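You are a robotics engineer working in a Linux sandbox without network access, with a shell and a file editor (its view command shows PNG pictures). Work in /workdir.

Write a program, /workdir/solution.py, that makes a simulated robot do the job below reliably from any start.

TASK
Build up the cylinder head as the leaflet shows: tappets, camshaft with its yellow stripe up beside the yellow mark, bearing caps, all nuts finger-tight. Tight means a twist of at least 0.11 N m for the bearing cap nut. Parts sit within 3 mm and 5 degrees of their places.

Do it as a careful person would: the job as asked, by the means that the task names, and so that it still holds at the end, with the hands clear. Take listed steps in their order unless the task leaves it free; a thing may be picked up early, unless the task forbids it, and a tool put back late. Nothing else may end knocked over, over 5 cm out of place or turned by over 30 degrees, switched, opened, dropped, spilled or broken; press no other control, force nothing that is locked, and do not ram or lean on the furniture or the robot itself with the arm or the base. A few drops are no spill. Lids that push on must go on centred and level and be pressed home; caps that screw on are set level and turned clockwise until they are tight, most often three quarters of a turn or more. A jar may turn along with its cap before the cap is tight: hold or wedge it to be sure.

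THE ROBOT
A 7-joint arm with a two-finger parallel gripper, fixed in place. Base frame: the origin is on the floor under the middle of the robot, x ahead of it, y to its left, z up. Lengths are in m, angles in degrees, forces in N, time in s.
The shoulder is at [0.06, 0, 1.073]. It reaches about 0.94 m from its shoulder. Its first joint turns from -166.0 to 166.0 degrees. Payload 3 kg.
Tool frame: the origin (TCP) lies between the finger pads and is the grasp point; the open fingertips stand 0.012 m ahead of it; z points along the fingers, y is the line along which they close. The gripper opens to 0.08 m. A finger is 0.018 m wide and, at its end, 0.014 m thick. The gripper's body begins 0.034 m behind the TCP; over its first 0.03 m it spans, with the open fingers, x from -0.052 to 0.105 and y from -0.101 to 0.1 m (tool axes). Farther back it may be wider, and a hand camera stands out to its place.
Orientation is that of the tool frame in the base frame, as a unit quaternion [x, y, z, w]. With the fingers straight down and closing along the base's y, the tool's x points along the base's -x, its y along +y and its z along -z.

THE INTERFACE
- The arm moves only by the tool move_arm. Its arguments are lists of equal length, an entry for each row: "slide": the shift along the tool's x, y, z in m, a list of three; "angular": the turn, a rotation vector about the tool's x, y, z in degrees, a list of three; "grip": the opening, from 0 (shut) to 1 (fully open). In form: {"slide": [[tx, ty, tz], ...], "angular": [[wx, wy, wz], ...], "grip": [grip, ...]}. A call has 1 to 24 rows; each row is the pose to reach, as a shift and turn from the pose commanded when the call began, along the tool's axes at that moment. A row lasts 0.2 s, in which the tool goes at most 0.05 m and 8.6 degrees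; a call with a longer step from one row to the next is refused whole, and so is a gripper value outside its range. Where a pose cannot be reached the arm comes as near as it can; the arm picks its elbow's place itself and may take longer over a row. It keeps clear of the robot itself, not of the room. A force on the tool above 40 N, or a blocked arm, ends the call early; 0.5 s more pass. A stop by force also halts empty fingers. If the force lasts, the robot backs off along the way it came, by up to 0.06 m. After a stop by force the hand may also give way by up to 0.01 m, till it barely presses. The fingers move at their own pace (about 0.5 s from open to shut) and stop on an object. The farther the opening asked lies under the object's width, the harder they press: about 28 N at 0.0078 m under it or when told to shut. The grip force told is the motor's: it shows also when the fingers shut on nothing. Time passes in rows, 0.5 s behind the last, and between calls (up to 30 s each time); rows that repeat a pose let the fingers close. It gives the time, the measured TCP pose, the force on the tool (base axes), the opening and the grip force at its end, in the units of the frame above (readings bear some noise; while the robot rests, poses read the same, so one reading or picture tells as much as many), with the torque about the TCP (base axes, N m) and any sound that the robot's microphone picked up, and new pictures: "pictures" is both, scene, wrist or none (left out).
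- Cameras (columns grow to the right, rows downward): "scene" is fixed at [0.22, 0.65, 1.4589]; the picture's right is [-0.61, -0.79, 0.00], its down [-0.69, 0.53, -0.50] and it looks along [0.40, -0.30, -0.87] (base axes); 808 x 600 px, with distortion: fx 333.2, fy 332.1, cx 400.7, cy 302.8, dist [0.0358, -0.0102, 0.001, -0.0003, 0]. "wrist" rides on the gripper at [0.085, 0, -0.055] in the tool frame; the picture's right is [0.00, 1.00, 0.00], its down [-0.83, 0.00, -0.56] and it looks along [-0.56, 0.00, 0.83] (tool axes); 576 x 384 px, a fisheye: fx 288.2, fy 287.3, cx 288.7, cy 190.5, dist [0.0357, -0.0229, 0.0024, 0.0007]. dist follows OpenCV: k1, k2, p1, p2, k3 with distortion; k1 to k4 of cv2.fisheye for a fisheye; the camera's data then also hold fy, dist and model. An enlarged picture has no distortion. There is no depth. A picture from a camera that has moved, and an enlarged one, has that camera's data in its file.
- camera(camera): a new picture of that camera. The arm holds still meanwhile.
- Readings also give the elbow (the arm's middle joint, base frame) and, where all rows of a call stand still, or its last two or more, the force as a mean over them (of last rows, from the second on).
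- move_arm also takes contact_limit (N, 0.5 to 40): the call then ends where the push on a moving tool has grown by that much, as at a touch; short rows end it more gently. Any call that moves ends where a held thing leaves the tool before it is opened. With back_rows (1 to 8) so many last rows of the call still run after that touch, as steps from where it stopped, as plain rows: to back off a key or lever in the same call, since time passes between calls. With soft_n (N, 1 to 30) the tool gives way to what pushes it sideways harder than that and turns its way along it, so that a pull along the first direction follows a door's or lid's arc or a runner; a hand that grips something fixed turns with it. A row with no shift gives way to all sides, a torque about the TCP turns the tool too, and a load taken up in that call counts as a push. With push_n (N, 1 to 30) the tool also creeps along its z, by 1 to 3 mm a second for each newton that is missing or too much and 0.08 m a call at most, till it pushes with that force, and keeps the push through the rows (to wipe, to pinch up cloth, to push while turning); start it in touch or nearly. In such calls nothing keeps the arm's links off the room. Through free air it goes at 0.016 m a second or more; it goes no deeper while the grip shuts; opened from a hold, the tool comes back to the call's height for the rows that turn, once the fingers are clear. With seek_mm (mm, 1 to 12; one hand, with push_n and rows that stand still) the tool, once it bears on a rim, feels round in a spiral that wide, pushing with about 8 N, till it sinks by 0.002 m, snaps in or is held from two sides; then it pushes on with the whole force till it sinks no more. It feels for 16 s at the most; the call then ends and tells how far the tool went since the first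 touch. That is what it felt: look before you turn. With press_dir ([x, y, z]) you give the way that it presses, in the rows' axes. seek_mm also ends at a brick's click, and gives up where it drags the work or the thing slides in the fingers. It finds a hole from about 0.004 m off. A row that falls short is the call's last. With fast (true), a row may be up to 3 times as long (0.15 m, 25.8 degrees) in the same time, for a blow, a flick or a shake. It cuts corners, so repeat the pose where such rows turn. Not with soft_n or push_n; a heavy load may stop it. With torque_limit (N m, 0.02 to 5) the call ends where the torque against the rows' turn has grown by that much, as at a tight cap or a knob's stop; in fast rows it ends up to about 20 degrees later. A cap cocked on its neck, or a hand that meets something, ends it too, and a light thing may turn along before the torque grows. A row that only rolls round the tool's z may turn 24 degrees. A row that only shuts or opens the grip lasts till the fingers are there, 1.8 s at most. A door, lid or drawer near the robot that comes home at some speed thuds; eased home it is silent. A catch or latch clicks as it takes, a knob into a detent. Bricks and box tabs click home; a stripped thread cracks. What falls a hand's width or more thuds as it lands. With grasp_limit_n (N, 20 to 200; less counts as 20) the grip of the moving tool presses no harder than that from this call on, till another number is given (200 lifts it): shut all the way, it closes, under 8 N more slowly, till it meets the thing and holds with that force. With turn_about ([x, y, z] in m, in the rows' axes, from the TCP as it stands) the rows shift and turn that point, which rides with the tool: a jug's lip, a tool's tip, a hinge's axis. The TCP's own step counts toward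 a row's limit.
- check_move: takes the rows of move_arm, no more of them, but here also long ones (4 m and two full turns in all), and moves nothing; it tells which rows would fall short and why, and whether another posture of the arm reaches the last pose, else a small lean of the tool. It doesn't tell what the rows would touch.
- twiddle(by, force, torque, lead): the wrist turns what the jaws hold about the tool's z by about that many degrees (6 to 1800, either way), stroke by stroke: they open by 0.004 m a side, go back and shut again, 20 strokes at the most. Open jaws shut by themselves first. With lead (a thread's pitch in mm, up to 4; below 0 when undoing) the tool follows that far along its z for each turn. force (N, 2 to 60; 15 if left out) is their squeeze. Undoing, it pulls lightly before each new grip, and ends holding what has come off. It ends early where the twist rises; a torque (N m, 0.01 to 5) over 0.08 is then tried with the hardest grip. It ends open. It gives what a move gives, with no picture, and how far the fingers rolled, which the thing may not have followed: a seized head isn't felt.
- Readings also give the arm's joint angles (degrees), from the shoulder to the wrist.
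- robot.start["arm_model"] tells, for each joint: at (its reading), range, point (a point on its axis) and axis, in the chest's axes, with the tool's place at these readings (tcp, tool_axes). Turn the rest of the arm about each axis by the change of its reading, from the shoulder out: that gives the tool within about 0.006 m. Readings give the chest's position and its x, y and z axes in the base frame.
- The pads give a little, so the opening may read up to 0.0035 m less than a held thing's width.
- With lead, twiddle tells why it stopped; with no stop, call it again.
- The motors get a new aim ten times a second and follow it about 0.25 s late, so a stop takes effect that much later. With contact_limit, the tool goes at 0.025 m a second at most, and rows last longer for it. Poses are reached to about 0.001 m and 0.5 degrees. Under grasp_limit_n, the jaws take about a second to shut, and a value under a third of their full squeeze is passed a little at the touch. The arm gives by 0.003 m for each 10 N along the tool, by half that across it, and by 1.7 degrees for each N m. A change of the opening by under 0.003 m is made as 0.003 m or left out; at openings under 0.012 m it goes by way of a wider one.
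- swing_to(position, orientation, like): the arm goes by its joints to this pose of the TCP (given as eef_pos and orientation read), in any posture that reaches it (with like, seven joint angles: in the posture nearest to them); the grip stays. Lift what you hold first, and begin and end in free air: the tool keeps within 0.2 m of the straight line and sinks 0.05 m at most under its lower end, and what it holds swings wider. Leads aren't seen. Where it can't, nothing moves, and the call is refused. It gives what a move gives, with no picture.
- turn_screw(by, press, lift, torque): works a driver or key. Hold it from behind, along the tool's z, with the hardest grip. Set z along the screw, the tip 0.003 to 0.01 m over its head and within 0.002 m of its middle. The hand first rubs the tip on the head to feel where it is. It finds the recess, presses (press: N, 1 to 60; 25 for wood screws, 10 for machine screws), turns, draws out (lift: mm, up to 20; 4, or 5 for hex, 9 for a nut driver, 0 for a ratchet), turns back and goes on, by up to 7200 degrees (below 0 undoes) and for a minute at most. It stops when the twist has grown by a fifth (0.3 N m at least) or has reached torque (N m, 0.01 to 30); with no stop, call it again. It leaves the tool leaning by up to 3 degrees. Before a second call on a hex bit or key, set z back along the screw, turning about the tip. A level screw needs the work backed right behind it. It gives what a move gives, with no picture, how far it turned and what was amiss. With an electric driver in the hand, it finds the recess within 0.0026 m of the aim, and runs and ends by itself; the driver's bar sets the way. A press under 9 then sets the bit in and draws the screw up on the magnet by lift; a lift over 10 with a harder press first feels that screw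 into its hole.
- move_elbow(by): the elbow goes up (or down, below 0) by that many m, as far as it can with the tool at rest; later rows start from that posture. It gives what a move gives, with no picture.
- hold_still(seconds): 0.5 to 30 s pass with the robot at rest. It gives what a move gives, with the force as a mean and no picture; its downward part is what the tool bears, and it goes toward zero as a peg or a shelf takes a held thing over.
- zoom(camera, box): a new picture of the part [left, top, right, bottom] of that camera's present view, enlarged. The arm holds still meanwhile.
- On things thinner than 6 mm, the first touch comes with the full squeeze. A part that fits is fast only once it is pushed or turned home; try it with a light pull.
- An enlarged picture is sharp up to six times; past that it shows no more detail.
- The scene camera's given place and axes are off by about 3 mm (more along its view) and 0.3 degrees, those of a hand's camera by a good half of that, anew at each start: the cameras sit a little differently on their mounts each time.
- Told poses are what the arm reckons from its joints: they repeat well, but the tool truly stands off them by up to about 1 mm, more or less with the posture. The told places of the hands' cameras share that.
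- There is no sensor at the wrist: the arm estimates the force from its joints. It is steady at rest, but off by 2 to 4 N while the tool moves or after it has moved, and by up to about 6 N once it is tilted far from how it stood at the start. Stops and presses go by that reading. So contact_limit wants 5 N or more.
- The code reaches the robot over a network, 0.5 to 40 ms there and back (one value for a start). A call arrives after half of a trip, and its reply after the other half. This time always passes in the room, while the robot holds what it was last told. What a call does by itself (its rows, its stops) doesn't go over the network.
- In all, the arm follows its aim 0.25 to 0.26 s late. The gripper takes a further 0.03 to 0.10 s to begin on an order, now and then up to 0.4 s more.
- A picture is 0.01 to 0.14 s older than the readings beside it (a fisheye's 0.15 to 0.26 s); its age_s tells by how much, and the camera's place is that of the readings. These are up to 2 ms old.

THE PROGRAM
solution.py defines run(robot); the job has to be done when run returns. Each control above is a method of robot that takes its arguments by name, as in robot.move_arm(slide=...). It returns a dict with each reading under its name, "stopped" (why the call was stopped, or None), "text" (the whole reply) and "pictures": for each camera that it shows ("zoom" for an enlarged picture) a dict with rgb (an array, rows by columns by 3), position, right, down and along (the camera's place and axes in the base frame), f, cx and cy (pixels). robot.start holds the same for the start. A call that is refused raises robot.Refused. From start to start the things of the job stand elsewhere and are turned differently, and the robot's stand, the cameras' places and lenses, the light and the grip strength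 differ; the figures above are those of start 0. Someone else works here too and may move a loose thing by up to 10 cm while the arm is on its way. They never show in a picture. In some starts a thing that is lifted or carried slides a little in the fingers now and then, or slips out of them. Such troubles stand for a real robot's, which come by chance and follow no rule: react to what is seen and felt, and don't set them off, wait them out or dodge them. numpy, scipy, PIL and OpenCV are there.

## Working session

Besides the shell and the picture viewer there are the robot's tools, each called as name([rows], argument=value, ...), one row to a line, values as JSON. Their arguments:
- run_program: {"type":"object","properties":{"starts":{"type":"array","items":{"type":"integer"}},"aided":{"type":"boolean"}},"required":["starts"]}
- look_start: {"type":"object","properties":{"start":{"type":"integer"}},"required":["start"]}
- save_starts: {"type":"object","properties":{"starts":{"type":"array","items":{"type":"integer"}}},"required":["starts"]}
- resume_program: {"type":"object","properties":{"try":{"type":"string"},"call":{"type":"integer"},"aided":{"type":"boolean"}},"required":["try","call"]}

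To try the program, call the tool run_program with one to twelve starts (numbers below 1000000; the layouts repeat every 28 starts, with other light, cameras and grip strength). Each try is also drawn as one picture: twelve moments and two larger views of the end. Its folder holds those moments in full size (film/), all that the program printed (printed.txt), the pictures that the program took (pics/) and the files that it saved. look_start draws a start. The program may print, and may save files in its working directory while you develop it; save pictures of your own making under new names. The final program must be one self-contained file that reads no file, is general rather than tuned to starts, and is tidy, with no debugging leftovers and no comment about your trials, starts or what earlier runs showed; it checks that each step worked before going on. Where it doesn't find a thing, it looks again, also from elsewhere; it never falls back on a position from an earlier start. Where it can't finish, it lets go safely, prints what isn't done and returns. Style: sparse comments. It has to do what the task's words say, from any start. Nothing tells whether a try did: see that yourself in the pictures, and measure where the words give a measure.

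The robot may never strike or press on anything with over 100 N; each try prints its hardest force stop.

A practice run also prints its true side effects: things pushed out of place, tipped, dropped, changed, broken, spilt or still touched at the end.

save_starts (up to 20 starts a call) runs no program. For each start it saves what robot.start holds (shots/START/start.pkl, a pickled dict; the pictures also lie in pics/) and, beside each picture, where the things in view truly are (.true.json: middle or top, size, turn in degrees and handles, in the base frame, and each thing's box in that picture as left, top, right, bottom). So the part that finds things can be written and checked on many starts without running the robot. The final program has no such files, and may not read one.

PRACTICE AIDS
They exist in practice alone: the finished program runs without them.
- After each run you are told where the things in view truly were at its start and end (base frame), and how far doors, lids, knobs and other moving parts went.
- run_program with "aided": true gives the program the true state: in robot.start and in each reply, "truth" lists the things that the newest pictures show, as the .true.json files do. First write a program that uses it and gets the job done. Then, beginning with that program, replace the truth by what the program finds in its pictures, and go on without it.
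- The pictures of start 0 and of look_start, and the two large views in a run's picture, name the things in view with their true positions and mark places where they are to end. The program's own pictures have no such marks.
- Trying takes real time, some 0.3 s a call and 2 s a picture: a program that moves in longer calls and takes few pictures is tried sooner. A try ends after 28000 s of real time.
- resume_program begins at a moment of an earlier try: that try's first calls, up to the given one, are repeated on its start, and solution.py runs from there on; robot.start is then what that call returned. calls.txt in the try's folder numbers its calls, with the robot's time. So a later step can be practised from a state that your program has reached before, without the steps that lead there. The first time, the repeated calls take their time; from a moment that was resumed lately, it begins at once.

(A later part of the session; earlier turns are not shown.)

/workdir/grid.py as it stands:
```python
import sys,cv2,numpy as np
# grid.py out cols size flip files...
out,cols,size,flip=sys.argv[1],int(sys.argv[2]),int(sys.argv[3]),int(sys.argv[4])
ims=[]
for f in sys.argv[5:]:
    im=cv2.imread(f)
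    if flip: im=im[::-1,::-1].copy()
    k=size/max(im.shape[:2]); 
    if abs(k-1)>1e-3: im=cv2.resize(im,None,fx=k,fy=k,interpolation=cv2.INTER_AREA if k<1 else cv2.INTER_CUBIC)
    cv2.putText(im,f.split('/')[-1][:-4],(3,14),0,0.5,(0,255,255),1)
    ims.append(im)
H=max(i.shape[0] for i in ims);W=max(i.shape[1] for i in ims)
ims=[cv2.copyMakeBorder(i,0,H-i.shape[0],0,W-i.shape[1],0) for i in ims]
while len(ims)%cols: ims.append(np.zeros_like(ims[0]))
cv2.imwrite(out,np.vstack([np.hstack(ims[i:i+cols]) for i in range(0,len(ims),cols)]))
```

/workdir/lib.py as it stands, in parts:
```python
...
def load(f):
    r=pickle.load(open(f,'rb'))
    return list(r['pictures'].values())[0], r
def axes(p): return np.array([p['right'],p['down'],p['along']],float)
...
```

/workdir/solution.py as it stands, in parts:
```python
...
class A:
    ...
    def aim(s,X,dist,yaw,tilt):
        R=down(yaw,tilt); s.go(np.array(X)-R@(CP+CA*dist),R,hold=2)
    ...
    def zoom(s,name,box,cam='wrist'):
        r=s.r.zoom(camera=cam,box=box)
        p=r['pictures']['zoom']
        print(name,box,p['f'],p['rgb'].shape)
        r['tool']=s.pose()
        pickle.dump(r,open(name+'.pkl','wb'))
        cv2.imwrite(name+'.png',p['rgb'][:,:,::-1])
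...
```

```bash
cd /workdir; cut -c1-170 runs/013_start0/printed.txt | head -20; grep -n "twiddle\|rolled\|stroke" runs/011_start0/printed.txt | cut -c1-420; cat shots/0/pics/*scene.true.json | head -60
```

```text
  truth bearing cap nut [0.501, 0.501, 0.874] -6.0 0 head frame [  0.3 -24.   49.5]
340.2 [0.5006, 0.5014, 0.8853] [0.31, 0.951, -0.001, -0.001] F [-0.7, 1.0, 0.0] M [-0.09, 0.02, 0.03] w 0.0224 0.0 None ['mean force: [0.24, 0.65, -0.51]']
348.9 [0.5006, 0.5011, 0.8846] [0.978, 0.209, 0.003, 0.001] F [-1.0, -1.0, -0.4] M [-0.03, -0.09, -0.03] w 0.0125 28.0 None ['mean force: [-1.16, -0.54, -0.38]']
349.8 10 [0.5006, 0.5012, 0.8846] yaw 194.1 F [0.0, -1.2, -0.3] M [-0.15, -0.05, 0.14] w 0.0125 28.2 None
  truth bearing cap nut [0.501, 0.501, 0.874] -16.0 0 head frame [  0.3 -24.   49.5]
350.7 10 [0.5006, 0.5012, 0.8846] yaw 184.1 F [0.8, -1.6, -0.2] M [-0.16, 0.02, 0.16] w 0.0125 28.3 None
351.6 10 [0.5006, 0.5013, 0.8845] yaw 174.2 F [1.0, -1.2, -0.2] M [-0.02, -0.02, 0.22] w 0.0125 28.3 None
352.5 10 [0.5003, 0.5014, 0.8845] yaw 164.6 F [-0.9, 0.1, -0.4] M [-0.08, -0.05, 0.29] w 0.0128 28.1 None
353.4 10 [0.5002, 0.5016, 0.8845] yaw 154.3 F [-1.5, 1.6, 0.2] M [-0.16, 0.04, 0.1] w 0.0134 28.3 None
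  truth bearing cap nut [0.501, 0.501, 0.874] -42.0 0 head frame [  0.3 -24.   49.5]
354.4 10 [0.5007, 0.5015, 0.8845] yaw 144.3 F [-0.2, 1.3, 0.5] M [-0.01, 0.0, 0.15] w 0.0141 27.7 None
  truth bearing cap nut [0.501, 0.501, 0.874] -42.0 0 head frame [  0.3 -24.   49.5]
355.3 10 [0.5009, 0.5014, 0.8845] yaw 134.3 F [-1.3, 0.8, 0.7] M [-0.29, -0.04, 0.15] w 0.0141 27.9 None
  truth bearing cap nut [0.501, 0.501, 0.874] -42.0 0 head frame [  0.3 -24.   49.5]
356.2 10 [0.5006, 0.5021, 0.8846] yaw 123.9 F [-1.1, 1.5, -0.7] M [-0.07, -0.15, 0.03] w 0.0136 27.8 None
  truth bearing cap nut [0.501, 0.501, 0.874] -42.0 0 head frame [  0.3 -24.   49.5]
357.1 10 [0.5006, 0.5024, 0.8846] yaw 114.0 F [0.3, 1.9, -0.4] M [-0.04, 0.07, 0.0] w 0.013 27.3 None
  truth bearing cap nut [0.501, 0.501, 0.874] -42.0 0 head frame [  0.3 -24.   49.5]
358.1 10 [0.5011, 0.5016, 0.8846] yaw 104.4 F [-1.5, -0.5, 0.4] M [-0.19, -0.17, 0.37] w 0.0128 27.9 None
359.0 10 [0.501, 0.5024, 0.8846] yaw 94.5 F [1.0, 2.9, -0.6] M [-0.16, -0.15, 0.42] w 0.0134 27.9 None
20:237.2 [0.5009, 0.501, 0.8882] [0.615, 0.788, 0.008, -0.002] F [-0.8, 1.3, 0.0] M [-0.33, 0.03, 0.09] w 0.0218 0.1 None ['mean force: [-0.99, 1.14, 0.08]', 'fingers rolled: 1200.0', 'strokes: 8']
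21:[59.4, 33.1, -12.1, 100.4, 9.4, 46.5, 118.8] ['stopped', 'text', 'time_s', 'eef_pos', 'orientation', 'wrist_force', 'mean force', 'moment', 'width', 'gripper_force', 'joint angles', 'elbow', 'chest position', 'chest axes', 'fingers rolled', 'strokes', 'truth', 'pictures']
24:311.9 [0.5007, 0.5008, 0.8857] [-0.383, 0.924, 0.008, 0.001] F [-1.7, 1.2, -0.1] M [-0.18, -0.18, 0.12] w 0.0211 0.2 None ['mean force: [-1.73, 1.17, -0.09]', 'fingers rolled: 1010.0', 'strokes: 8']
25:[37.3, 33.5, 12.6, 100.2, -8.4, 46.8, 8.6] ['stopped', 'text', 'time_s', 'eef_pos', 'orientation', 'wrist_force', 'mean force', 'moment', 'width', 'gripper_force', 'joint angles', 'elbow', 'chest position', 'chest axes', 'fingers rolled', 'strokes', 'truth', 'pictures']
28:378.1 [0.5011, 0.5011, 0.8867] [0.602, 0.799, 0.008, -0.004] F [-1.9, 1.1, -0.2] M [-0.2, -0.23, 0.05] w 0.0218 0.0 None ['mean force: [-1.89, 1.06, -0.1]', 'fingers rolled: 1020.0', 'strokes: 7']
29:[54.0, 32.8, -6.1, 100.5, 5.4, 46.2, 119.2] ['stopped', 'text', 'time_s', 'eef_pos', 'orientation', 'wrist_force', 'mean force', 'moment', 'width', 'gripper_force', 'joint angles', 'elbow', 'chest position', 'chest axes', 'fingers rolled', 'strokes', 'truth', 'pictures']
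32:444.3 [0.5, 0.5025, 0.8871] [0.598, 0.801, 0.01, -0.003] F [-1.1, 0.0, 0.1] M [-0.11, -0.11, 0.08] w 0.0216 0.1 None ['mean force: [-0.67, -0.03, -0.08]', 'fingers rolled: 900.0', 'strokes: 6']
33:[53.7, 32.7, -5.6, 100.7, 4.9, 45.8, 119.2] ['stopped', 'text', 'time_s', 'eef_pos', 'orientation', 'wrist_force', 'mean force', 'moment', 'width', 'gripper_force', 'joint angles', 'elbow', 'chest position', 'chest axes', 'fingers rolled', 'strokes', 'truth', 'pictures']
36:510.2 [0.5011, 0.4998, 0.8869] [0.593, 0.805, 0.013, -0.002] F [-0.4, 0.6, 0.0] M [-0.24, 0.01, 0.19] w 0.0216 0.1 None ['mean force: [-0.38, 0.59, 0.05]', 'fingers rolled: 900.0', 'strokes: 6']
37:[53.5, 32.4, -5.6, 101.3, 4.7, 45.1, 118.3] ['stopped', 'text', 'time_s', 'eef_pos', 'orientation', 'wrist_force', 'mean force', 'moment', 'width', 'gripper_force', 'joint angles', 'elbow', 'chest position', 'chest axes', 'fingers rolled', 'strokes', 'truth', 'pictures']
{"time_s": 0.0, "things": [{"name": "large silver tappet", "centre": [0.213, 0.701, 0.757], "size": [0.033, 0.033, 0.026], "yaw": -28.0, "tilt": 0, "foot_top_z": [0.744, 0.77], "box": [367, 509, 387, 533]}, {"name": "small black tappet", "centre": [0.277, 0.666, 0.757], "size": [0.028, 0.028, 0.026], "yaw": -28.0, "tilt": 0, "foot_top_z": [0.744, 0.77], "box": [365, 465, 381, 483]}, {"name": "large silver tappet", "centre": [0.309, 0.726, 0.757], "size": [0.033, 0.033, 0.026], "yaw": -28.0, "tilt": 0, "foot_top_z": [0.744, 0.77], "box": [325, 470, 345, 492]}, {"name": "small black tappet", "centre": [0.246, 0.76, 0.757], "size": [0.028, 0.028, 0.026], "yaw": -28.0, "tilt": 0, "foot_top_z": [0.744, 0.77], "box": [329, 518, 347, 539]}, {"name": "large silver tappet", "centre": [0.278, 0.82, 0.757], "size": [0.033, 0.033, 0.026], "yaw": -28.0, "tilt":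 0, "foot_top_z": [0.744, 0.77], "box": [286, 524, 309, 550]}, {"name": "small black tappet", "centre": [0.341, 0.786, 0.757], "size": [0.028, 0.028, 0.026], "yaw": -28.0, "tilt": 0, "foot_top_z": [0.744, 0.77], "box": [288, 479, 307, 498]}, {"name": "camshaft", "centre": [0.39, 0.424, 0.769], "size": [0.325, 0.044, 0.044], "yaw": -55.0, "tilt": 0, "foot_top_z": [0.747, 0.791], "box": [401, 290, 455, 430]}, {"name": "bearing cap", "centre": [0.747, 0.356, 0.754], "size": [0.018, 0.068, 0.02], "yaw": -31.0, "tilt": 0, "foot_top_z": [0.744, 0.764], "box": [353, 236, 379, 248]}, {"name": "bearing cap", "centre": [0.792, 0.327, 0.754], "size": [0.018, 0.068, 0.02], "yaw": -36.0, "tilt": 0, "foot_top_z": [0.744, 0.764], "box": [353, 222, 378, 232]}, {"name": "bearing cap", "centre": [0.838, 0.298, 0.754], "size": [0.018, 0.068, 0.02], "yaw": -32.0, "tilt": 0, "foot_top_z": [0.744, 0.764], "box": [353, 207, 378, 219]}, {"name": "bearing cap nut", "centre": [0.704, 0.289, 0.749], "size": [0.016, 0.016, 0.011], "yaw": -33.0, "tilt": 0, "foot_top_z": [0.744, 0.755], "box": [393, 238, 399, 245]}, {"name": "bearing cap nut", "centre": [0.677, 0.247, 0.749], "size": [0.016, 0.016, 0.011], "yaw": -24.0, "tilt": 0, "foot_top_z": [0.744, 0.755], "box": [410, 237, 417, 244]}, {"name": "bearing cap nut", "centre": [0.749, 0.26, 0.749], "size": [0.016, 0.016, 0.011], "yaw": -16.0, "tilt": 0, "foot_top_z": [0.744, 0.755], "box": [391, 223, 398, 230]}, {"name": "bearing cap nut", "centre": [0.722, 0.218, 0.749], "size": [0.016, 0.016, 0.011], "yaw": -7.0, "tilt": 0, "foot_top_z": [0.744, 0.755], "box": [409, 222, 415, 229]}, {"name": "bearing cap nut", "centre": [0.795, 0.231, 0.749], "size": [0.016, 0.016, 0.011], "yaw": 1.0, "tilt": 0, "foot_top_z": [0.744, 0.755], "box": [390, 209, 396,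 216]}, {"name": "bearing cap nut", "centre": [0.767, 0.189, 0.749], "size": [0.016, 0.016, 0.011], "yaw": 10.0, "tilt": 0, "foot_top_z": [0.744, 0.755], "box": [407, 208, 413, 215]}]}
```

View /workdir/runs/013_start0/film.png

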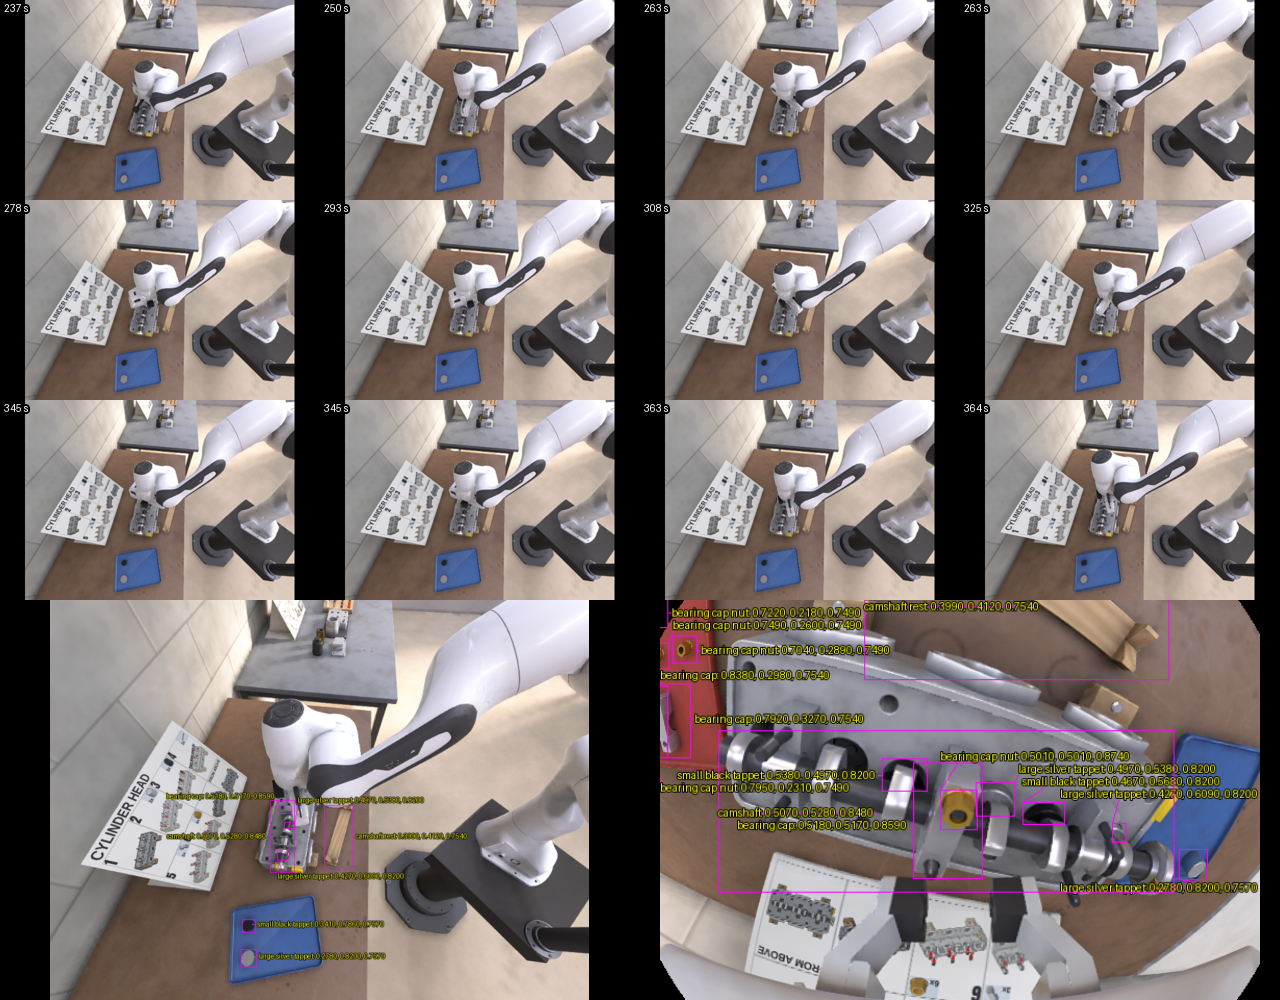

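```bash
cd /workdir; python3 - <<'E'
import pickle,json,numpy as np,cv2
from lib import *
for s in range(28):
    r=pickle.load(open(f'shots/{s}/start.pkl','rb'))
    t=json.load(open([f for f in __import__('glob').glob(f'shots/{s}/pics/*scene.true.json')][0]))['things']
    names=sorted(set(x['name'] for x in t))
    if s==0: print(r.keys(),names, r['arm_model'])
    c=[x for x in t if x['name']=='camshaft']
    print(s,r['eef_pos'],r['orientation'],r['chest position'],c[0]['centre'] if c else None,c[0]['yaw'] if c else None,len(t))
E
python3 - <<'E'
import cv2,numpy as np,pickle
ims=[]
for s in range(0,28,2):
    r=pickle.load(open(f'/workdir/shots/{s}/start.pkl','rb'))
    ims.append(cv2.resize(r['pictures']['wrist']['rgb'][::-1,::-1,::-1],(384,256)))
ims+= [0*ims[0]]*2
cv2.imwrite('/workdir/v/a.png',np.vstack([np.hstack(ims[i:i+4]) for i in range(0,16,4)]))
E
```

```text
dict_keys(['stopped', 'text', 'time_s', 'eef_pos', 'orientation', 'wrist_force', 'moment', 'width', 'gripper_force', 'joint angles', 'elbow', 'chest position', 'chest axes', 'pictures', 'arm_model']) ['bearing cap', 'bearing cap nut', 'camshaft', 'large silver tappet', 'small black tappet'] {'at': [12.52, -36.4, 0.77, 149.96, 0.42, 66.27, 12.99], 'range': [[-164.0, 164.0], [-99.0, 99.0], [-164.0, 164.0], [6.0, 174.0], [-164.0, 164.0], [-33.0, 179.0], [-209.0, 119.0]], 'point': [[0.06, 0.0, 0.0], [0.06, 0.0, 0.0], [-0.1231, -0.0407, 0.2543], [-0.0585, -0.0252, 0.3033], [0.3165, 0.0617, 0.2254], [0.3165, 0.0617, 0.2254], [0.4026, 0.0814, 0.1187]], 'axis': [[0.0, 0.0, 1.0], [-0.2168, 0.9762, 0.0], [-0.5793, -0.1287, 0.8049], [-0.2274, 0.9738, -0.008], [0.8934, 0.2053, -0.3997], [-0.2245, 0.9745, -0.0012], [0.0032, -0.0006, -1.0]], 'slides': [False, False, False, False, False, False, False], 'tcp': [0.403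, 0.0814, 0.0187], 'tool_axes': [[-1.0, 0.0003, -0.0031], [0.0003, 1.0, -0.0006], [0.0032, -0.0006, -1.0]]}
0 [0.403, 0.0813, 1.0916] [0.0, 1.0, 0.0, 0.002] [0.0, 0.0001, 1.0729] [0.39, 0.424, 0.769] -55.0 16
1 [0.3725, 0.3798, 1.1327] [-0.001, 1.0, 0.0, 0.0] [0.0001, -0.0, 1.073] [0.382, 0.366, 0.769] -37.0 16
2 [0.4214, -0.1719, 1.0827] [-0.001, 1.0, 0.0, 0.0] [-0.0001, 0.0001, 1.0729] [0.55, 0.049, 0.769] -92.0 16
3 [0.0376, 0.4018, 1.0495] [-0.001, 1.0, 0.0, 0.0] [-0.0, -0.0002, 1.073] [0.206, 0.323, 0.769] -45.0 16
4 [0.4774, 0.1743, 1.1134] [0.0, 1.0, 0.0, 0.0] [-0.0002, -0.0002, 1.0729] [0.3, 0.317, 0.769] -49.0 16
5 [0.4032, 0.1, 1.1107] [0.0, 1.0, 0.0, -0.001] [0.0002, 0.0001, 1.0729] [0.454, 0.1, 0.769] -85.0 16
6 [0.4408, 0.2749, 1.0748] [0.0, 1.0, 0.0, 0.0] [0.0, -0.0, 1.0731] [0.332, 0.27, 0.769] -53.0 16
7 [0.1422, 0.3504, 1.1254] [0.0, 1.0, -0.001, 0.0] [0.0002, 0.0001, 1.0729] [0.443, 0.385, 0.769] -40.0 16
8 [0.1645, 0.3446, 1.0451] [-0.001, 1.0, 0.0, 0.0] [0.0001, -0.0001, 1.0731] [0.224, 0.307, 0.769] -39.0 16
9 [0.4056, 0.2659, 1.0432] [-0.001, 1.0, 0.0, 0.0] [-0.0, 0.0001, 1.0731] [0.379, 0.392, 0.769] -35.0 16
10 [0.4979, 0.2457, 1.1285] [0.0, 1.0, 0.0, 0.0] [-0.0001, 0.0, 1.0729] [0.414, 0.409, 0.769] -41.0 16
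11 [0.1734, 0.5237, 1.0549] [0.0, 1.0, -0.001, 0.0] [-0.0, -0.0001, 1.0731] [0.249, 0.337, 0.769] -46.0 16
12 [0.5049, 0.0662, 1.0923] [0.0, 1.0, 0.0, 0.0] [0.0001, 0.0, 1.0729] [0.369, 0.33, 0.769] -35.0 16
13 [0.3677, 0.3872, 1.0612] [-0.001, 1.0, 0.0, 0.0] [0.0001, -0.0001, 1.0729] [0.427, 0.17, 0.769] -94.0 16
14 [0.1683, 0.521, 1.1035] [0.0, 1.0, 0.0, 0.0] [0.0001, 0.0, 1.073] [0.298, 0.424, 0.769] -44.0 16
15 [0.3669, 0.0996, 1.1008] [0.0, 1.0, 0.0, 0.0] [0.0002, 0.0001, 1.0732] [0.328, 0.391, 0.769] -35.0 16
16 [0.3855, 0.4058, 1.0698] [0.0, 1.0, 0.0, 0.0] [-0.0, 0.0001, 1.073] [0.301, 0.454, 0.769] -52.0 16
17 [0.3814, 0.2995, 1.0907] [0.0, 1.0, 0.0, 0.0] [-0.0, -0.0001, 1.0731] [0.237, 0.438, 0.769] -49.0 16
18 [0.4592, 0.1118, 1.0451] [0.0, 1.0, 0.0, 0.0] [0.0001, -0.0, 1.0729] [0.263, 0.382, 0.769] -45.0 16
19 [0.3537, 0.1767, 1.0966] [0.0, 1.0, 0.001, 0.0] [-0.0, -0.0002, 1.073] [0.277, 0.425, 0.769] -42.0 16
20 [0.3198, 0.3159, 1.1166] [0.0, 1.0, -0.001, -0.001] [-0.0001, 0.0001, 1.073] [0.274, 0.328, 0.769] -43.0 16
21 [0.2779, 0.3804, 1.0447] [0.002, 1.0, 0.001, -0.001] [-0.0002, -0.0001, 1.0729] [0.205, 0.335, 0.769] -40.0 16
22 [0.2722, 0.4749, 1.1337] [0.0, 1.0, 0.0, 0.0] [0.0, 0.0001, 1.073] [0.352, 0.232, 0.769] -43.0 16
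23 [0.1781, 0.4809, 1.1003] [0.0, 1.0, 0.0, 0.0] [-0.0001, 0.0002, 1.0732] [0.375, 0.284, 0.769] -35.0 16
24 [0.5077, 0.1924, 1.0471] [0.0, 1.0, 0.0, 0.0] [-0.0002, -0.0001, 1.0731] [0.391, 0.357, 0.769] -52.0 16
25 [0.3714, 0.3345, 1.0672] [0.0, 1.0, 0.0, 0.0] [0.0, -0.0, 1.0729] [0.332, 0.302, 0.769] -47.0 16
26 [0.2967, -0.2575, 1.1365] [0.0, 1.0, 0.0, 0.0] [0.0, -0.0002, 1.0729] [0.546, 0.138, 0.769] -78.0 12
27 [0.3874, 0.0908, 1.094] [-0.001, 1.0, 0.0, -0.001] [-0.0001, 0.0001, 1.0729] [0.323, 0.292, 0.769] -48.0 16
```

View /workdir/v/a.png

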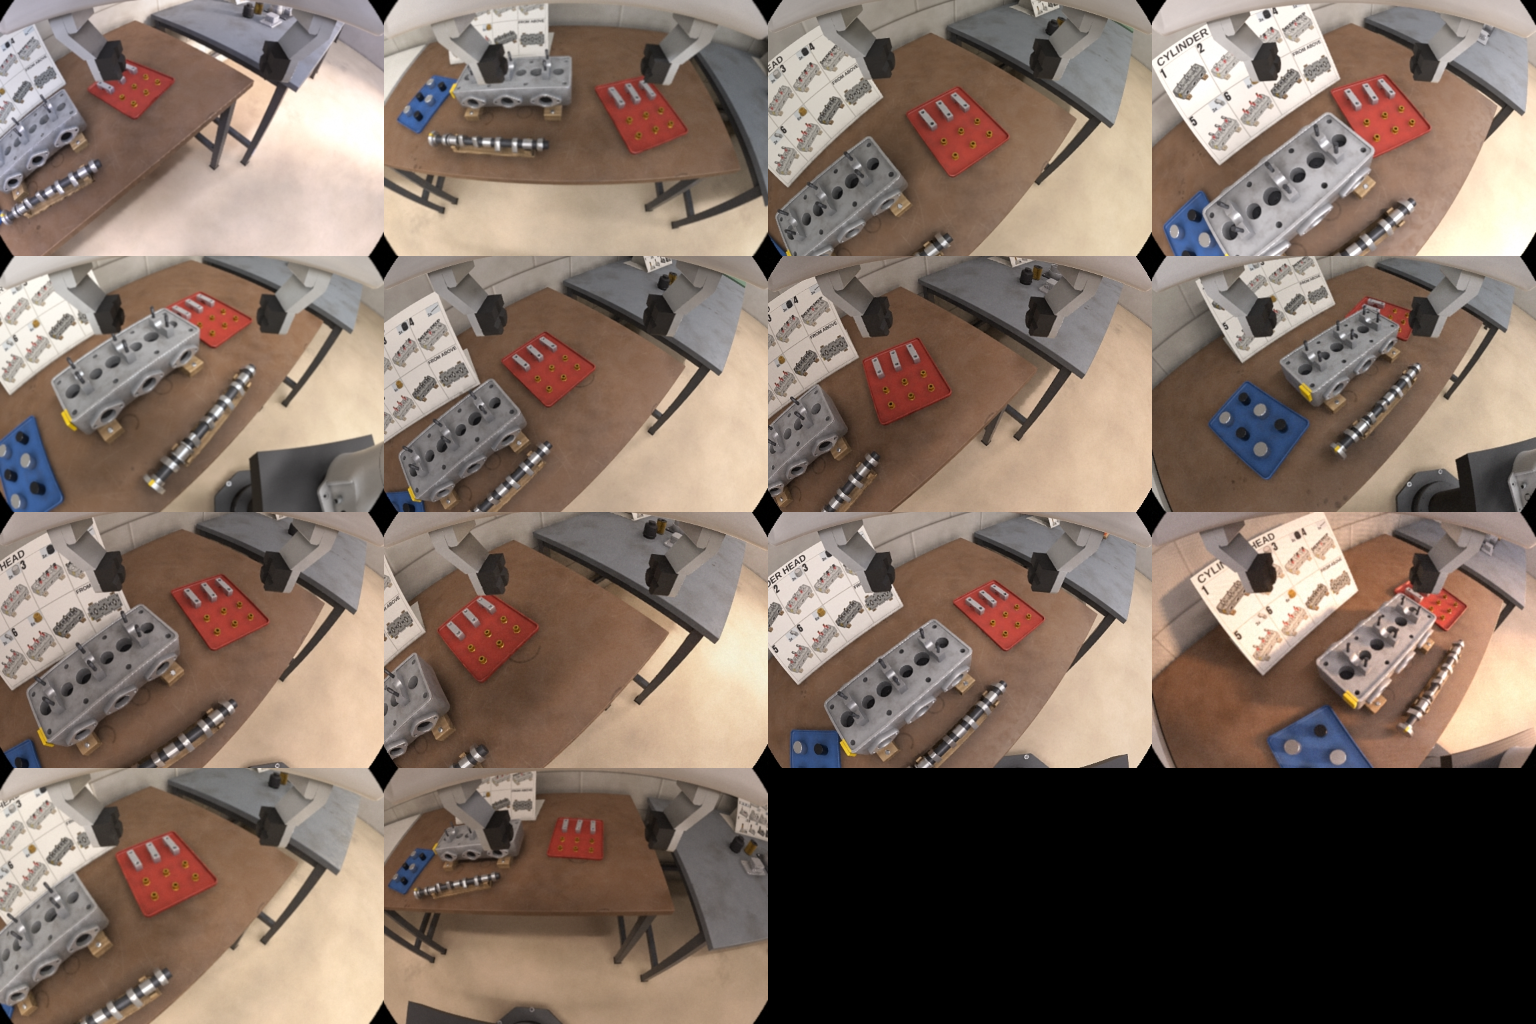

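```bash
cd /workdir; python3 - <<'E'
import pickle,json,numpy as np,cv2,glob
from lib import *
for s in range(28):
    r=pickle.load(open(f'shots/{s}/start.pkl','rb'))
    p=r['pictures']['scene'];w=r['pictures']['wrist']
    R=Rot.from_quat(r['orientation']).as_matrix()
    print(s,np.round(p['position'],2),round(np.hypot(p['position'][0]-.06,p['position'][1]),2),'| w',np.round(R.T@(np.array(w['position'])-r['eef_pos']),4),np.round(axes(w)[2]@R,3),w['f'],w['cx'],w['cy'],w['rgb'].shape, w['dist'])
print({k:v for k,v in w.items() if k!='rgb'})
E
```

```text
0 [0.22 0.65 1.46] 0.67 | w [ 0.0858  0.     -0.055 ] [-0.562 -0.001  0.827] 288.2 288.7 190.5 (384, 576, 3) [ 0.0357 -0.0229  0.0024  0.0007]
1 [0.4  0.65 1.46] 0.73 | w [ 0.084   0.0006 -0.0549] [-0.562  0.001  0.827] 288.2 288.7 190.5 (384, 576, 3) [ 0.0357 -0.0229  0.0024  0.0007]
2 [ 0.4 -0.5  1.3] 0.6 | w [ 0.0848 -0.001  -0.055 ] [-0.562 -0.     0.827] 288.2 288.7 190.5 (384, 576, 3) [ 0.0357 -0.0229  0.0024  0.0007]
3 [0.4  0.5  1.46] 0.6 | w [ 0.085  -0.0006 -0.055 ] [-0.562 -0.001  0.827] 288.2 288.7 190.5 (384, 576, 3) [ 0.0357 -0.0229  0.0024  0.0007]
4 [ 0.22 -0.65  1.46] 0.67 | w [ 0.0851 -0.001  -0.0549] [-0.562 -0.001  0.827] 288.2 288.7 190.5 (384, 576, 3) [ 0.0357 -0.0229  0.0024  0.0007]
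5 [ 0.22 -0.65  1.46] 0.67 | w [ 0.0861  0.0003 -0.0547] [-0.562 -0.     0.827] 288.2 288.7 190.5 (384, 576, 3) [ 0.0357 -0.0229  0.0024  0.0007]
6 [0.4  0.5  1.46] 0.6 | w [ 0.0861  0.0003 -0.0549] [-0.563  0.001  0.827] 288.2 288.7 190.5 (384, 576, 3) [ 0.0357 -0.0229  0.0024  0.0007]
7 [0.22 0.65 1.46] 0.67 | w [ 0.0842  0.0005 -0.0548] [-0.563 -0.     0.827] 288.2 288.7 190.5 (384, 576, 3) [ 0.0357 -0.0229  0.0024  0.0007]
8 [ 0.4  -0.65  1.46] 0.73 | w [ 0.0844  0.0004 -0.055 ] [-0.562  0.002  0.827] 288.2 288.7 190.5 (384, 576, 3) [ 0.0357 -0.0229  0.0024  0.0007]
9 [0.05 0.65 1.3 ] 0.65 | w [ 0.0862 -0.     -0.0549] [-0.561  0.001  0.828] 288.2 288.7 190.5 (384, 576, 3) [ 0.0357 -0.0229  0.0024  0.0007]
10 [0.05 0.5  1.3 ] 0.5 | w [ 0.086  -0.0007 -0.0547] [-0.563 -0.     0.826] 288.2 288.7 190.5 (384, 576, 3) [ 0.0357 -0.0229  0.0024  0.0007]
11 [0.4  0.65 1.46] 0.73 | w [ 0.0849  0.0009 -0.0552] [-0.561  0.     0.828] 288.2 288.7 190.5 (384, 576, 3) [ 0.0357 -0.0229  0.0024  0.0007]
12 [0.05 0.65 1.46] 0.65 | w [ 0.0853 -0.0009 -0.0548] [-0.562 -0.002  0.827] 288.2 288.7 190.5 (384, 576, 3) [ 0.0357 -0.0229  0.0024  0.0007]
13 [ 0.4  -0.65  1.46] 0.73 | w [ 0.0856 -0.0008 -0.0548] [-0.562 -0.001  0.827] 288.2 288.7 190.5 (384, 576, 3) [ 0.0357 -0.0229  0.0024  0.0007]
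14 [ 0.22 -0.65  1.46] 0.67 | w [ 0.0852 -0.0006 -0.055 ] [-0.562 -0.002  0.827] 288.2 288.7 190.5 (384, 576, 3) [ 0.0357 -0.0229  0.0024  0.0007]
15 [0.4  0.5  1.46] 0.6 | w [ 0.0851  0.0014 -0.0548] [-0.562  0.     0.827] 288.2 288.7 190.5 (384, 576, 3) [ 0.0357 -0.0229  0.0024  0.0007]
16 [ 0.22 -0.5   1.46] 0.52 | w [ 0.0858 -0.0005 -0.0547] [-0.562  0.002  0.827] 288.2 288.7 190.5 (384, 576, 3) [ 0.0357 -0.0229  0.0024  0.0007]
17 [ 0.22 -0.65  1.46] 0.67 | w [ 0.0843 -0.0004 -0.0549] [-0.562  0.     0.827] 288.2 288.7 190.5 (384, 576, 3) [ 0.0357 -0.0229  0.0024  0.0007]
18 [0.05 0.65 1.46] 0.65 | w [ 0.0848 -0.0005 -0.0547] [-0.562  0.     0.827] 288.2 288.7 190.5 (384, 576, 3) [ 0.0357 -0.0229  0.0024  0.0007]
19 [0.05 0.5  1.46] 0.5 | w [ 0.0855  0.0005 -0.055 ] [-0.562 -0.001  0.827] 288.2 288.7 190.5 (384, 576, 3) [ 0.0357 -0.0229  0.0024  0.0007]
20 [0.05 0.5  1.3 ] 0.5 | w [ 0.086  -0.0003 -0.0548] [-0.561 -0.     0.828] 288.2 288.7 190.5 (384, 576, 3) [ 0.0357 -0.0229  0.0024  0.0007]
21 [0.4  0.65 1.46] 0.73 | w [ 0.084  -0.0005 -0.0548] [-0.563 -0.001  0.827] 288.2 288.7 190.5 (384, 576, 3) [ 0.0357 -0.0229  0.0024  0.0007]
22 [ 0.4  -0.65  1.46] 0.73 | w [ 0.0846 -0.0009 -0.0546] [-0.562  0.     0.827] 288.2 288.7 190.5 (384, 576, 3) [ 0.0357 -0.0229  0.0024  0.0007]
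23 [ 0.4  -0.5   1.46] 0.6 | w [ 0.0858  0.0008 -0.055 ] [-0.562 -0.003  0.827] 288.2 288.7 190.5 (384, 576, 3) [ 0.0357 -0.0229  0.0024  0.0007]
24 [ 0.05 -0.5   1.46] 0.5 | w [ 0.086   0.     -0.0548] [-0.562 -0.     0.827] 288.2 288.7 190.5 (384, 576, 3) [ 0.0357 -0.0229  0.0024  0.0007]
25 [0.05 0.65 1.3 ] 0.65 | w [ 0.0849 -0.001  -0.0547] [-0.562  0.001  0.827] 288.2 288.7 190.5 (384, 576, 3) [ 0.0357 -0.0229  0.0024  0.0007]
26 [0.22 0.65 1.46] 0.67 | w [ 0.0844 -0.0009 -0.0551] [-0.562  0.001  0.827] 288.2 288.7 190.5 (384, 576, 3) [ 0.0357 -0.0229  0.0024  0.0007]
27 [0.05 0.65 1.46] 0.65 | w [ 0.0862  0.0001 -0.0546] [-0.563 -0.     0.826] 288.2 288.7 190.5 (384, 576, 3) [ 0.0357 -0.0229  0.0024  0.0007]
{'position': array([0.3013, 0.0907, 1.1488]), 'right': array([-1.9e-03,  1.0e+00, -1.0e-04]), 'down': array([0.8276, 0.0016, 0.5614]), 'along': array([ 0.5614,  0.0011, -0.8276]), 'f': 288.2, 'cx': 288.7, 'cy': 190.5, 'fy': 287.3, 'dist': array([ 0.0357, -0.0229,  0.0024,  0.0007]), 'model': 'fisheye', 'age_s': 0.249}
```

```bash
cd /workdir; ls runs/010_start0/pics | head -12; ls runs/010_start0/pics | wc -l; f=$(ls runs/010_start0/pics/*zoom*.json | head -1); echo $f; cat $f; du -sh runs; df -h . | tail -1; python3 - <<'E'
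import pickle
r=pickle.load(open('/workdir/runs/010_start0/n_a.pkl','rb'))
print(r['text'][:1500]); print({k:v for k,v in r['pictures']['zoom'].items() if k!='rgb'} if 'zoom' in r['pictures'] else r['pictures'].keys())
E
python3 grid.py v/a.png 4 400 1 runs/005_start0/{cap,cap2,nut,nut2,cam0,cam1,camf0,camf1}.png runs/009_start0/p_{a,b,c}.png runs/010_start0/n_a.png
```

```text
120_zoom.json
120_zoom.png
121_wrist.json
121_wrist.png
124_wrist.json
124_wrist.png
125_wrist.json
125_wrist.png
130_wrist.json
130_wrist.png
132_wrist.json
132_wrist.png
46
runs/010_start0/pics/120_zoom.json
{"position": [0.5975, 0.4375, 0.989], "right": [-0.7085, -0.7057, -0.001], "down": [-0.5843, 0.5858, 0.5617], "along": [-0.3958, 0.3985, -0.8273], "f": 1275.2, "cx": 286.4, "cy": 450.8, "age_s": 0.246}240M	runs
/dev/vda        252G  1.7G   80G   3% /
5.26 times; it has an f, cx and cy of its own
{'position': array([0.6061, 0.1966, 0.854 ]), 'right': array([-5.826e-01,  8.128e-01,  3.000e-04]), 'down': array([0.6704, 0.4804, 0.5655]), 'along': array([ 0.4595,  0.3296, -0.8248]), 'f': 1516.7, 'cx': 297.3, 'cy': 158.0, 'age_s': 0.237}
```

View /workdir/v/a.png

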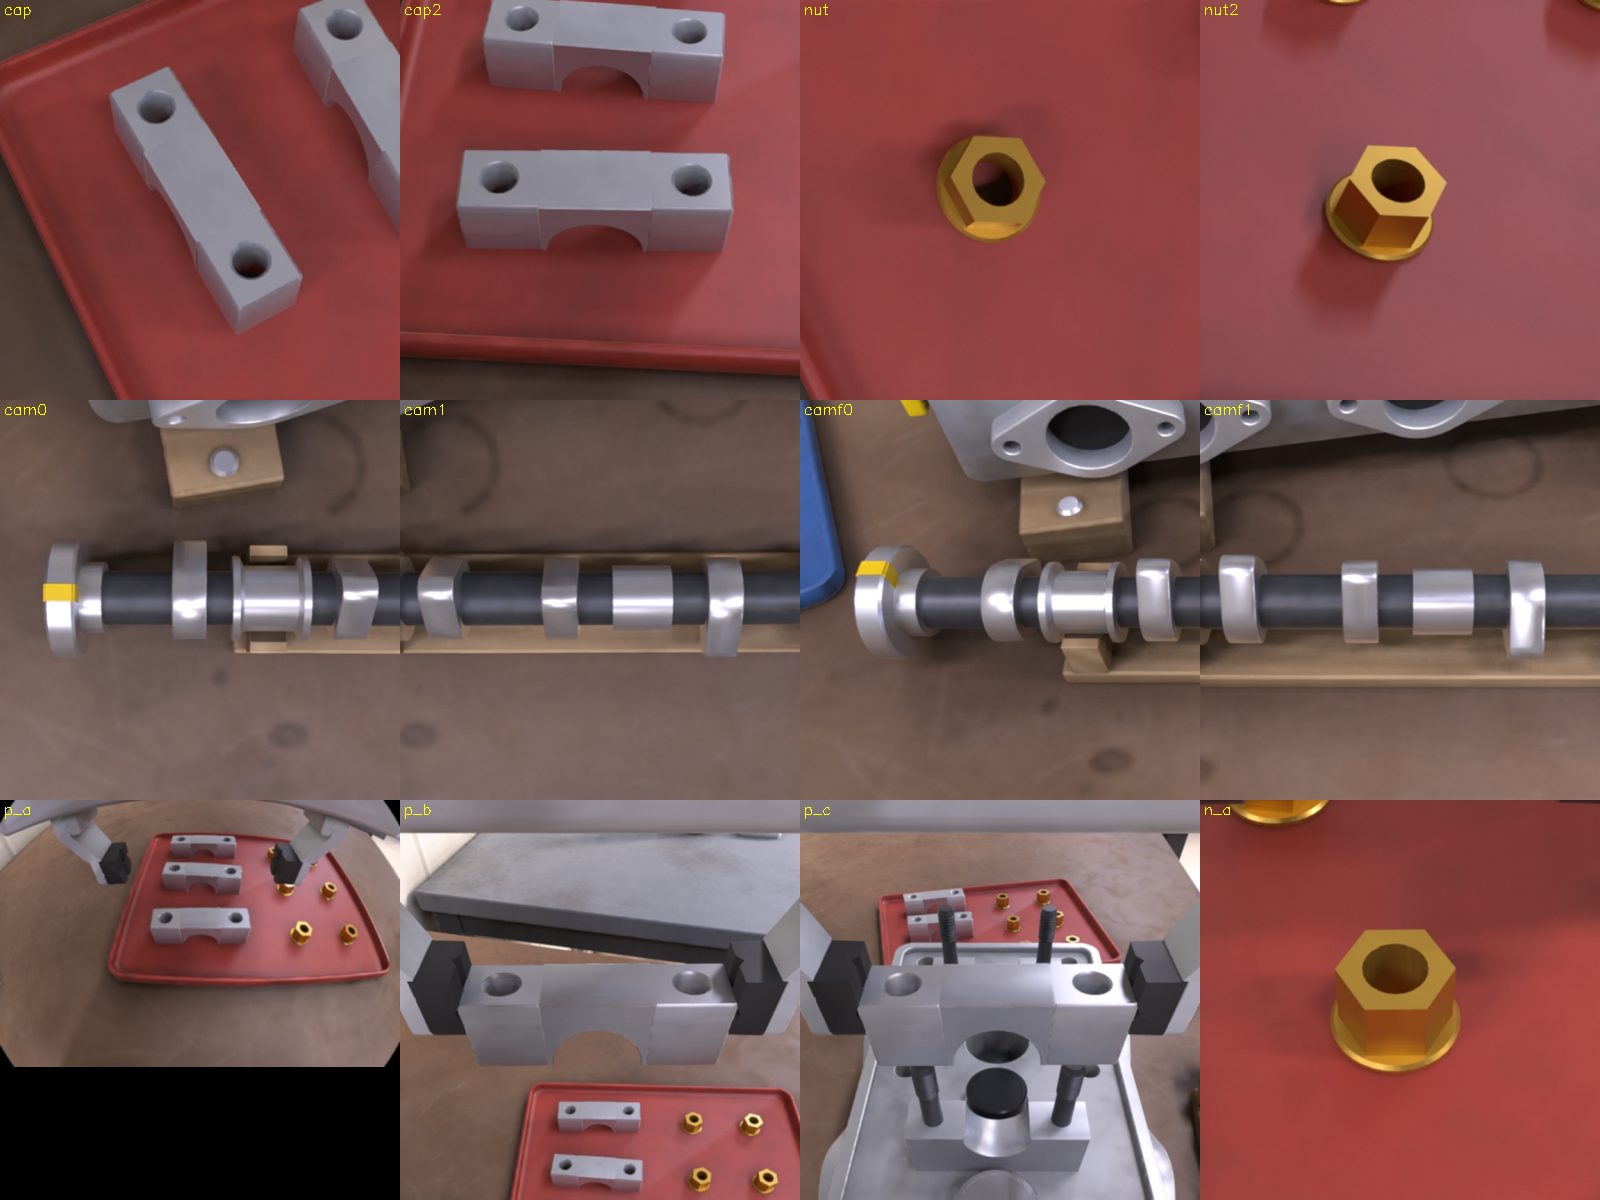

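```bash
mkdir -p /workdir/src && cd /workdir && cat > src/a_base.py <<'E'
"""Builds up the cylinder head: tappets, camshaft, bearing caps and nuts."""
import cv2
import numpy as np
from scipy.ndimage import gaussian_filter1d, map_coordinates
from scipy.optimize import least_squares
from scipy.spatial.transform import Rotation

MM = 0.001
UP = np.array([0.0, 0.0, 1.0])
SHOULDER = np.array([0.06, 0.0, 1.073])


class Unfinished(Exception):
    pass


def rot(axis, degrees):
    return Rotation.from_euler(axis, degrees, degrees=True).as_matrix()


def unit(v):
    v = np.asarray(v, float)
    return v / (np.linalg.norm(v, axis=-1, keepdims=True) + 1e-12)


def wrap(angle, period=360.0):
    return (angle + period / 2) % period - period / 2


def heading(v):
    return np.degrees(np.arctan2(v[1], v[0]))


def azimuth(p):
    return heading(p - SHOULDER)


def apart(a, b):
    return np.linalg.norm((np.asarray(a) - b)[..., :2], axis=-1)


def polar(angle, radius, z):
    return np.r_[SHOULDER[:2], z] + rot('z', angle)[:, 0] * radius


def down(yaw, tilt=0.0, lean=0.0):
    """Fingers down, the camera behind them as seen along yaw; tilt raises the camera's side."""
    return rot('z', yaw) @ np.diag([-1.0, 1.0, -1.0]) @ rot('y', tilt) @ rot('x', lean)


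def wrist_yaw(p, R):
    """The tool's yaw, unwrapped into the range that the last joint covers."""
    return azimuth(p) + 47 + wrap(heading([R[1, 1], -R[0, 1]]) - azimuth(p) - 47)


def reachable(p, R):
    v = p - 0.2067 * R[:, 2] - SHOULDER
    along = v @ R[:, 2]
    across = np.linalg.norm(v - along * R[:, 2])
    return 0.25 < np.hypot(along, across - 0.088) < 0.70 and -98 < wrist_yaw(p, R) - azimuth(p) < 196


class Frame:
    def __init__(self, p, R):
        self.p, self.R = np.array(p, float), np.array(R, float)

    def at(self, *x):
        return self.world(np.array(x, float) * MM)

    def world(self, x):
        return x @ self.R.T + self.p

    def local(self, x):
        return (x - self.p) @ self.R

    def moved(self, step):
        """Shifted (m) and turned (rad) along its own axes."""
        return Frame(self.world(step[:3]), self.R @ Rotation.from_rotvec(step[3:]).as_matrix())

    def __matmul__(self, other):
        return Frame(self.world(other.p), self.R @ other.R)

    @property
    def inv(self):
        return Frame(-self.p @ self.R, self.R.T)

    @property
    def yaw(self):
        return heading(self.R[:, 0])

    @property
    def tilt(self):
        return np.degrees(np.arccos(np.clip(self.R[2, 2], -1, 1)))


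class View:
    """A picture with its camera; mount is the correction of the camera's told pose."""

    def __init__(self, picture, mount=np.zeros(6)):
        self.rgb = picture['rgb']
        self.f = np.array([picture['f'], picture.get('fy', picture['f'])])
        self.centre = np.array([picture['cx'], picture['cy']])
        self.fisheye = picture['dist'] if picture.get('model') == 'fisheye' else None
        u, _, v = np.linalg.svd(np.array([picture['right'], picture['down'], picture['along']]).T)
        self.told = Frame(picture['position'], u @ v)
        self.eye = self.told.moved(mount)

    def project(self, x, eye=None):
        c = (eye or self.eye).local(x)
        if self.fisheye is None:
            return c[..., :2] / np.maximum(c[..., 2:], 1e-6) * self.f + self.centre
        r = np.linalg.norm(c[..., :2], axis=-1, keepdims=True) + 1e-12
        t = np.arctan2(r, c[..., 2:])
        bend = 1 + sum(k * t ** (2 * i + 2) for i, k in enumerate(self.fisheye))
        return c[..., :2] / r * t * bend * self.f + self.centre

    def inside(self, uv):
        return ((uv > 1) & (uv < np.array(self.rgb.shape[1::-1]) - 2)).all(-1)

    def sample(self, x):
        uv = self.project(x).astype(np.float32)
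        return cv2.remap(self.rgb, uv[..., 0], uv[..., 1], cv2.INTER_LINEAR).astype(np.float32), self.inside(uv)


class Arm:
    def __init__(self, robot):
        self.robot = robot
        self.reply = robot.start
        self.aim = self.pose
        self.opening = min(0.08, self.reply['width'])
        self.mount = np.zeros(6)
        self.lens = robot.camera(camera='wrist')['pictures']['wrist']
        self.camera = self.pose.inv @ View(self.lens).told

    @property
    def pose(self):
        return Frame(self.reply['eef_pos'], Rotation.from_quat(self.reply['orientation']).as_matrix())

    @property
    def width(self):
        return self.reply['width']

    def follow(self, path, **options):
        """Runs through the poses; tells whether the last one was reached."""
        for i in range(0, len(path), 24):
            rows = [self.aim.inv @ f for f in path[i:i + 24]]
            self.reply = self.robot.move_arm(
                slide=[r.p.tolist() for r in rows],
                angular=[Rotation.from_matrix(r.R).as_rotvec(degrees=True).tolist() for r in rows],
                grip=[self.opening / 0.08] * len(rows), **options)
            if self.reply['stopped'] or 'out of reach' in self.reply['text']:
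                self.aim = self.pose
                return False
            self.aim = self.pose if 'push_n' in options else path[i:i + 24][-1]
        return True

    @staticmethod
    def leg(a, b, step=0.04, swing=False):
        """Poses from a to b, straight or (swing) round the shoulder."""
        yaws = wrist_yaw(a.p, a.R), wrist_yaw(b.p, b.R)
        level = rot('z', -yaws[0]) @ a.R
        tip = Rotation.from_matrix(level.T @ rot('z', -yaws[1]) @ b.R).as_rotvec()
        ends = np.array([[azimuth(f.p), apart(f.p, SHOULDER), f.p[2]] for f in (a, b)])
        arc = np.radians(abs(ends[1, 0] - ends[0, 0])) * ends[:, 1].max()
        length = np.hypot(arc, np.linalg.norm(ends[1, 1:] - ends[0, 1:])) if swing else np.linalg.norm(b.p - a.p)
        turn = np.hypot(yaws[1] - yaws[0], np.degrees(np.linalg.norm(tip)))
        n = int(max(1, np.ceil(length / step), np.ceil(turn / 8)))
        return [Frame(polar(*(ends[0] + (ends[1] - ends[0]) * t)) if swing else a.p + (b.p - a.p) * t,
                      rot('z', yaws[0] + (yaws[1] - yaws[0]) * t) @ level @ Rotation.from_rotvec(tip * t).as_matrix())
                for t in np.arange(1, n + 1) / n]

    def go(self, goal, step=0.04, rest=1, **options):
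        return self.follow(self.leg(self.aim, goal, step) + [goal] * rest, **options)

    def travel(self, goal, height, step=0.04):
        """Up to the height, across and down."""
        over = [Frame(np.r_[f.p[:2], max(f.p[2], height)], f.R) for f in (self.aim, goal)]
        path = self.leg(self.aim, over[0], step) + self.leg(*over, step, swing=True) + self.leg(over[1], goal, step)
        return self.follow(path + [goal] * 2)

    def grip(self, opening):
        self.opening = opening
        self.follow([self.aim] * 3)

    def viewpoint(self, target, distance, yaw, tilt):
        R = down(yaw, tilt)
        return Frame(target - R @ self.camera.world(UP * distance), R)

    def look(self, target=None, half=0.0):
        """A wrist picture, enlarged round the target if one is given."""
        if target is None:
            return View(self.robot.camera(camera='wrist')['pictures']['wrist'], self.mount)
        wide, eye = View(self.lens), self.pose @ self.camera
        u, v = wide.project(target, eye)
        h = np.clip(wide.f[0] * np.arctan2(half, np.linalg.norm(target - eye.p)), 40, 190)
        u, v = np.clip(u, h, 575 - h), np.clip(v, h, 383 - h)
        box = [int(u - h), int(v - h), int(u + h), int(v + h)]
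        return View(self.robot.zoom(camera='wrist', box=box)['pictures']['zoom'], self.mount)
E
cp src/a_base.py solution.py; cat >> solution.py <<'E'
def run(robot):
    a=Arm(robot)
    for az in (-20,20,60,100):
        g=a.viewpoint(polar(az,0.6,0.74),0.43,az,14)
        ok=a.travel(g,1.0)
        print(az,ok,np.round(g.p,3),a.reply['eef_pos'],a.reply['time_s'],a.reply['joint angles'])
        a.look()
E
```

```text
(no output)
```

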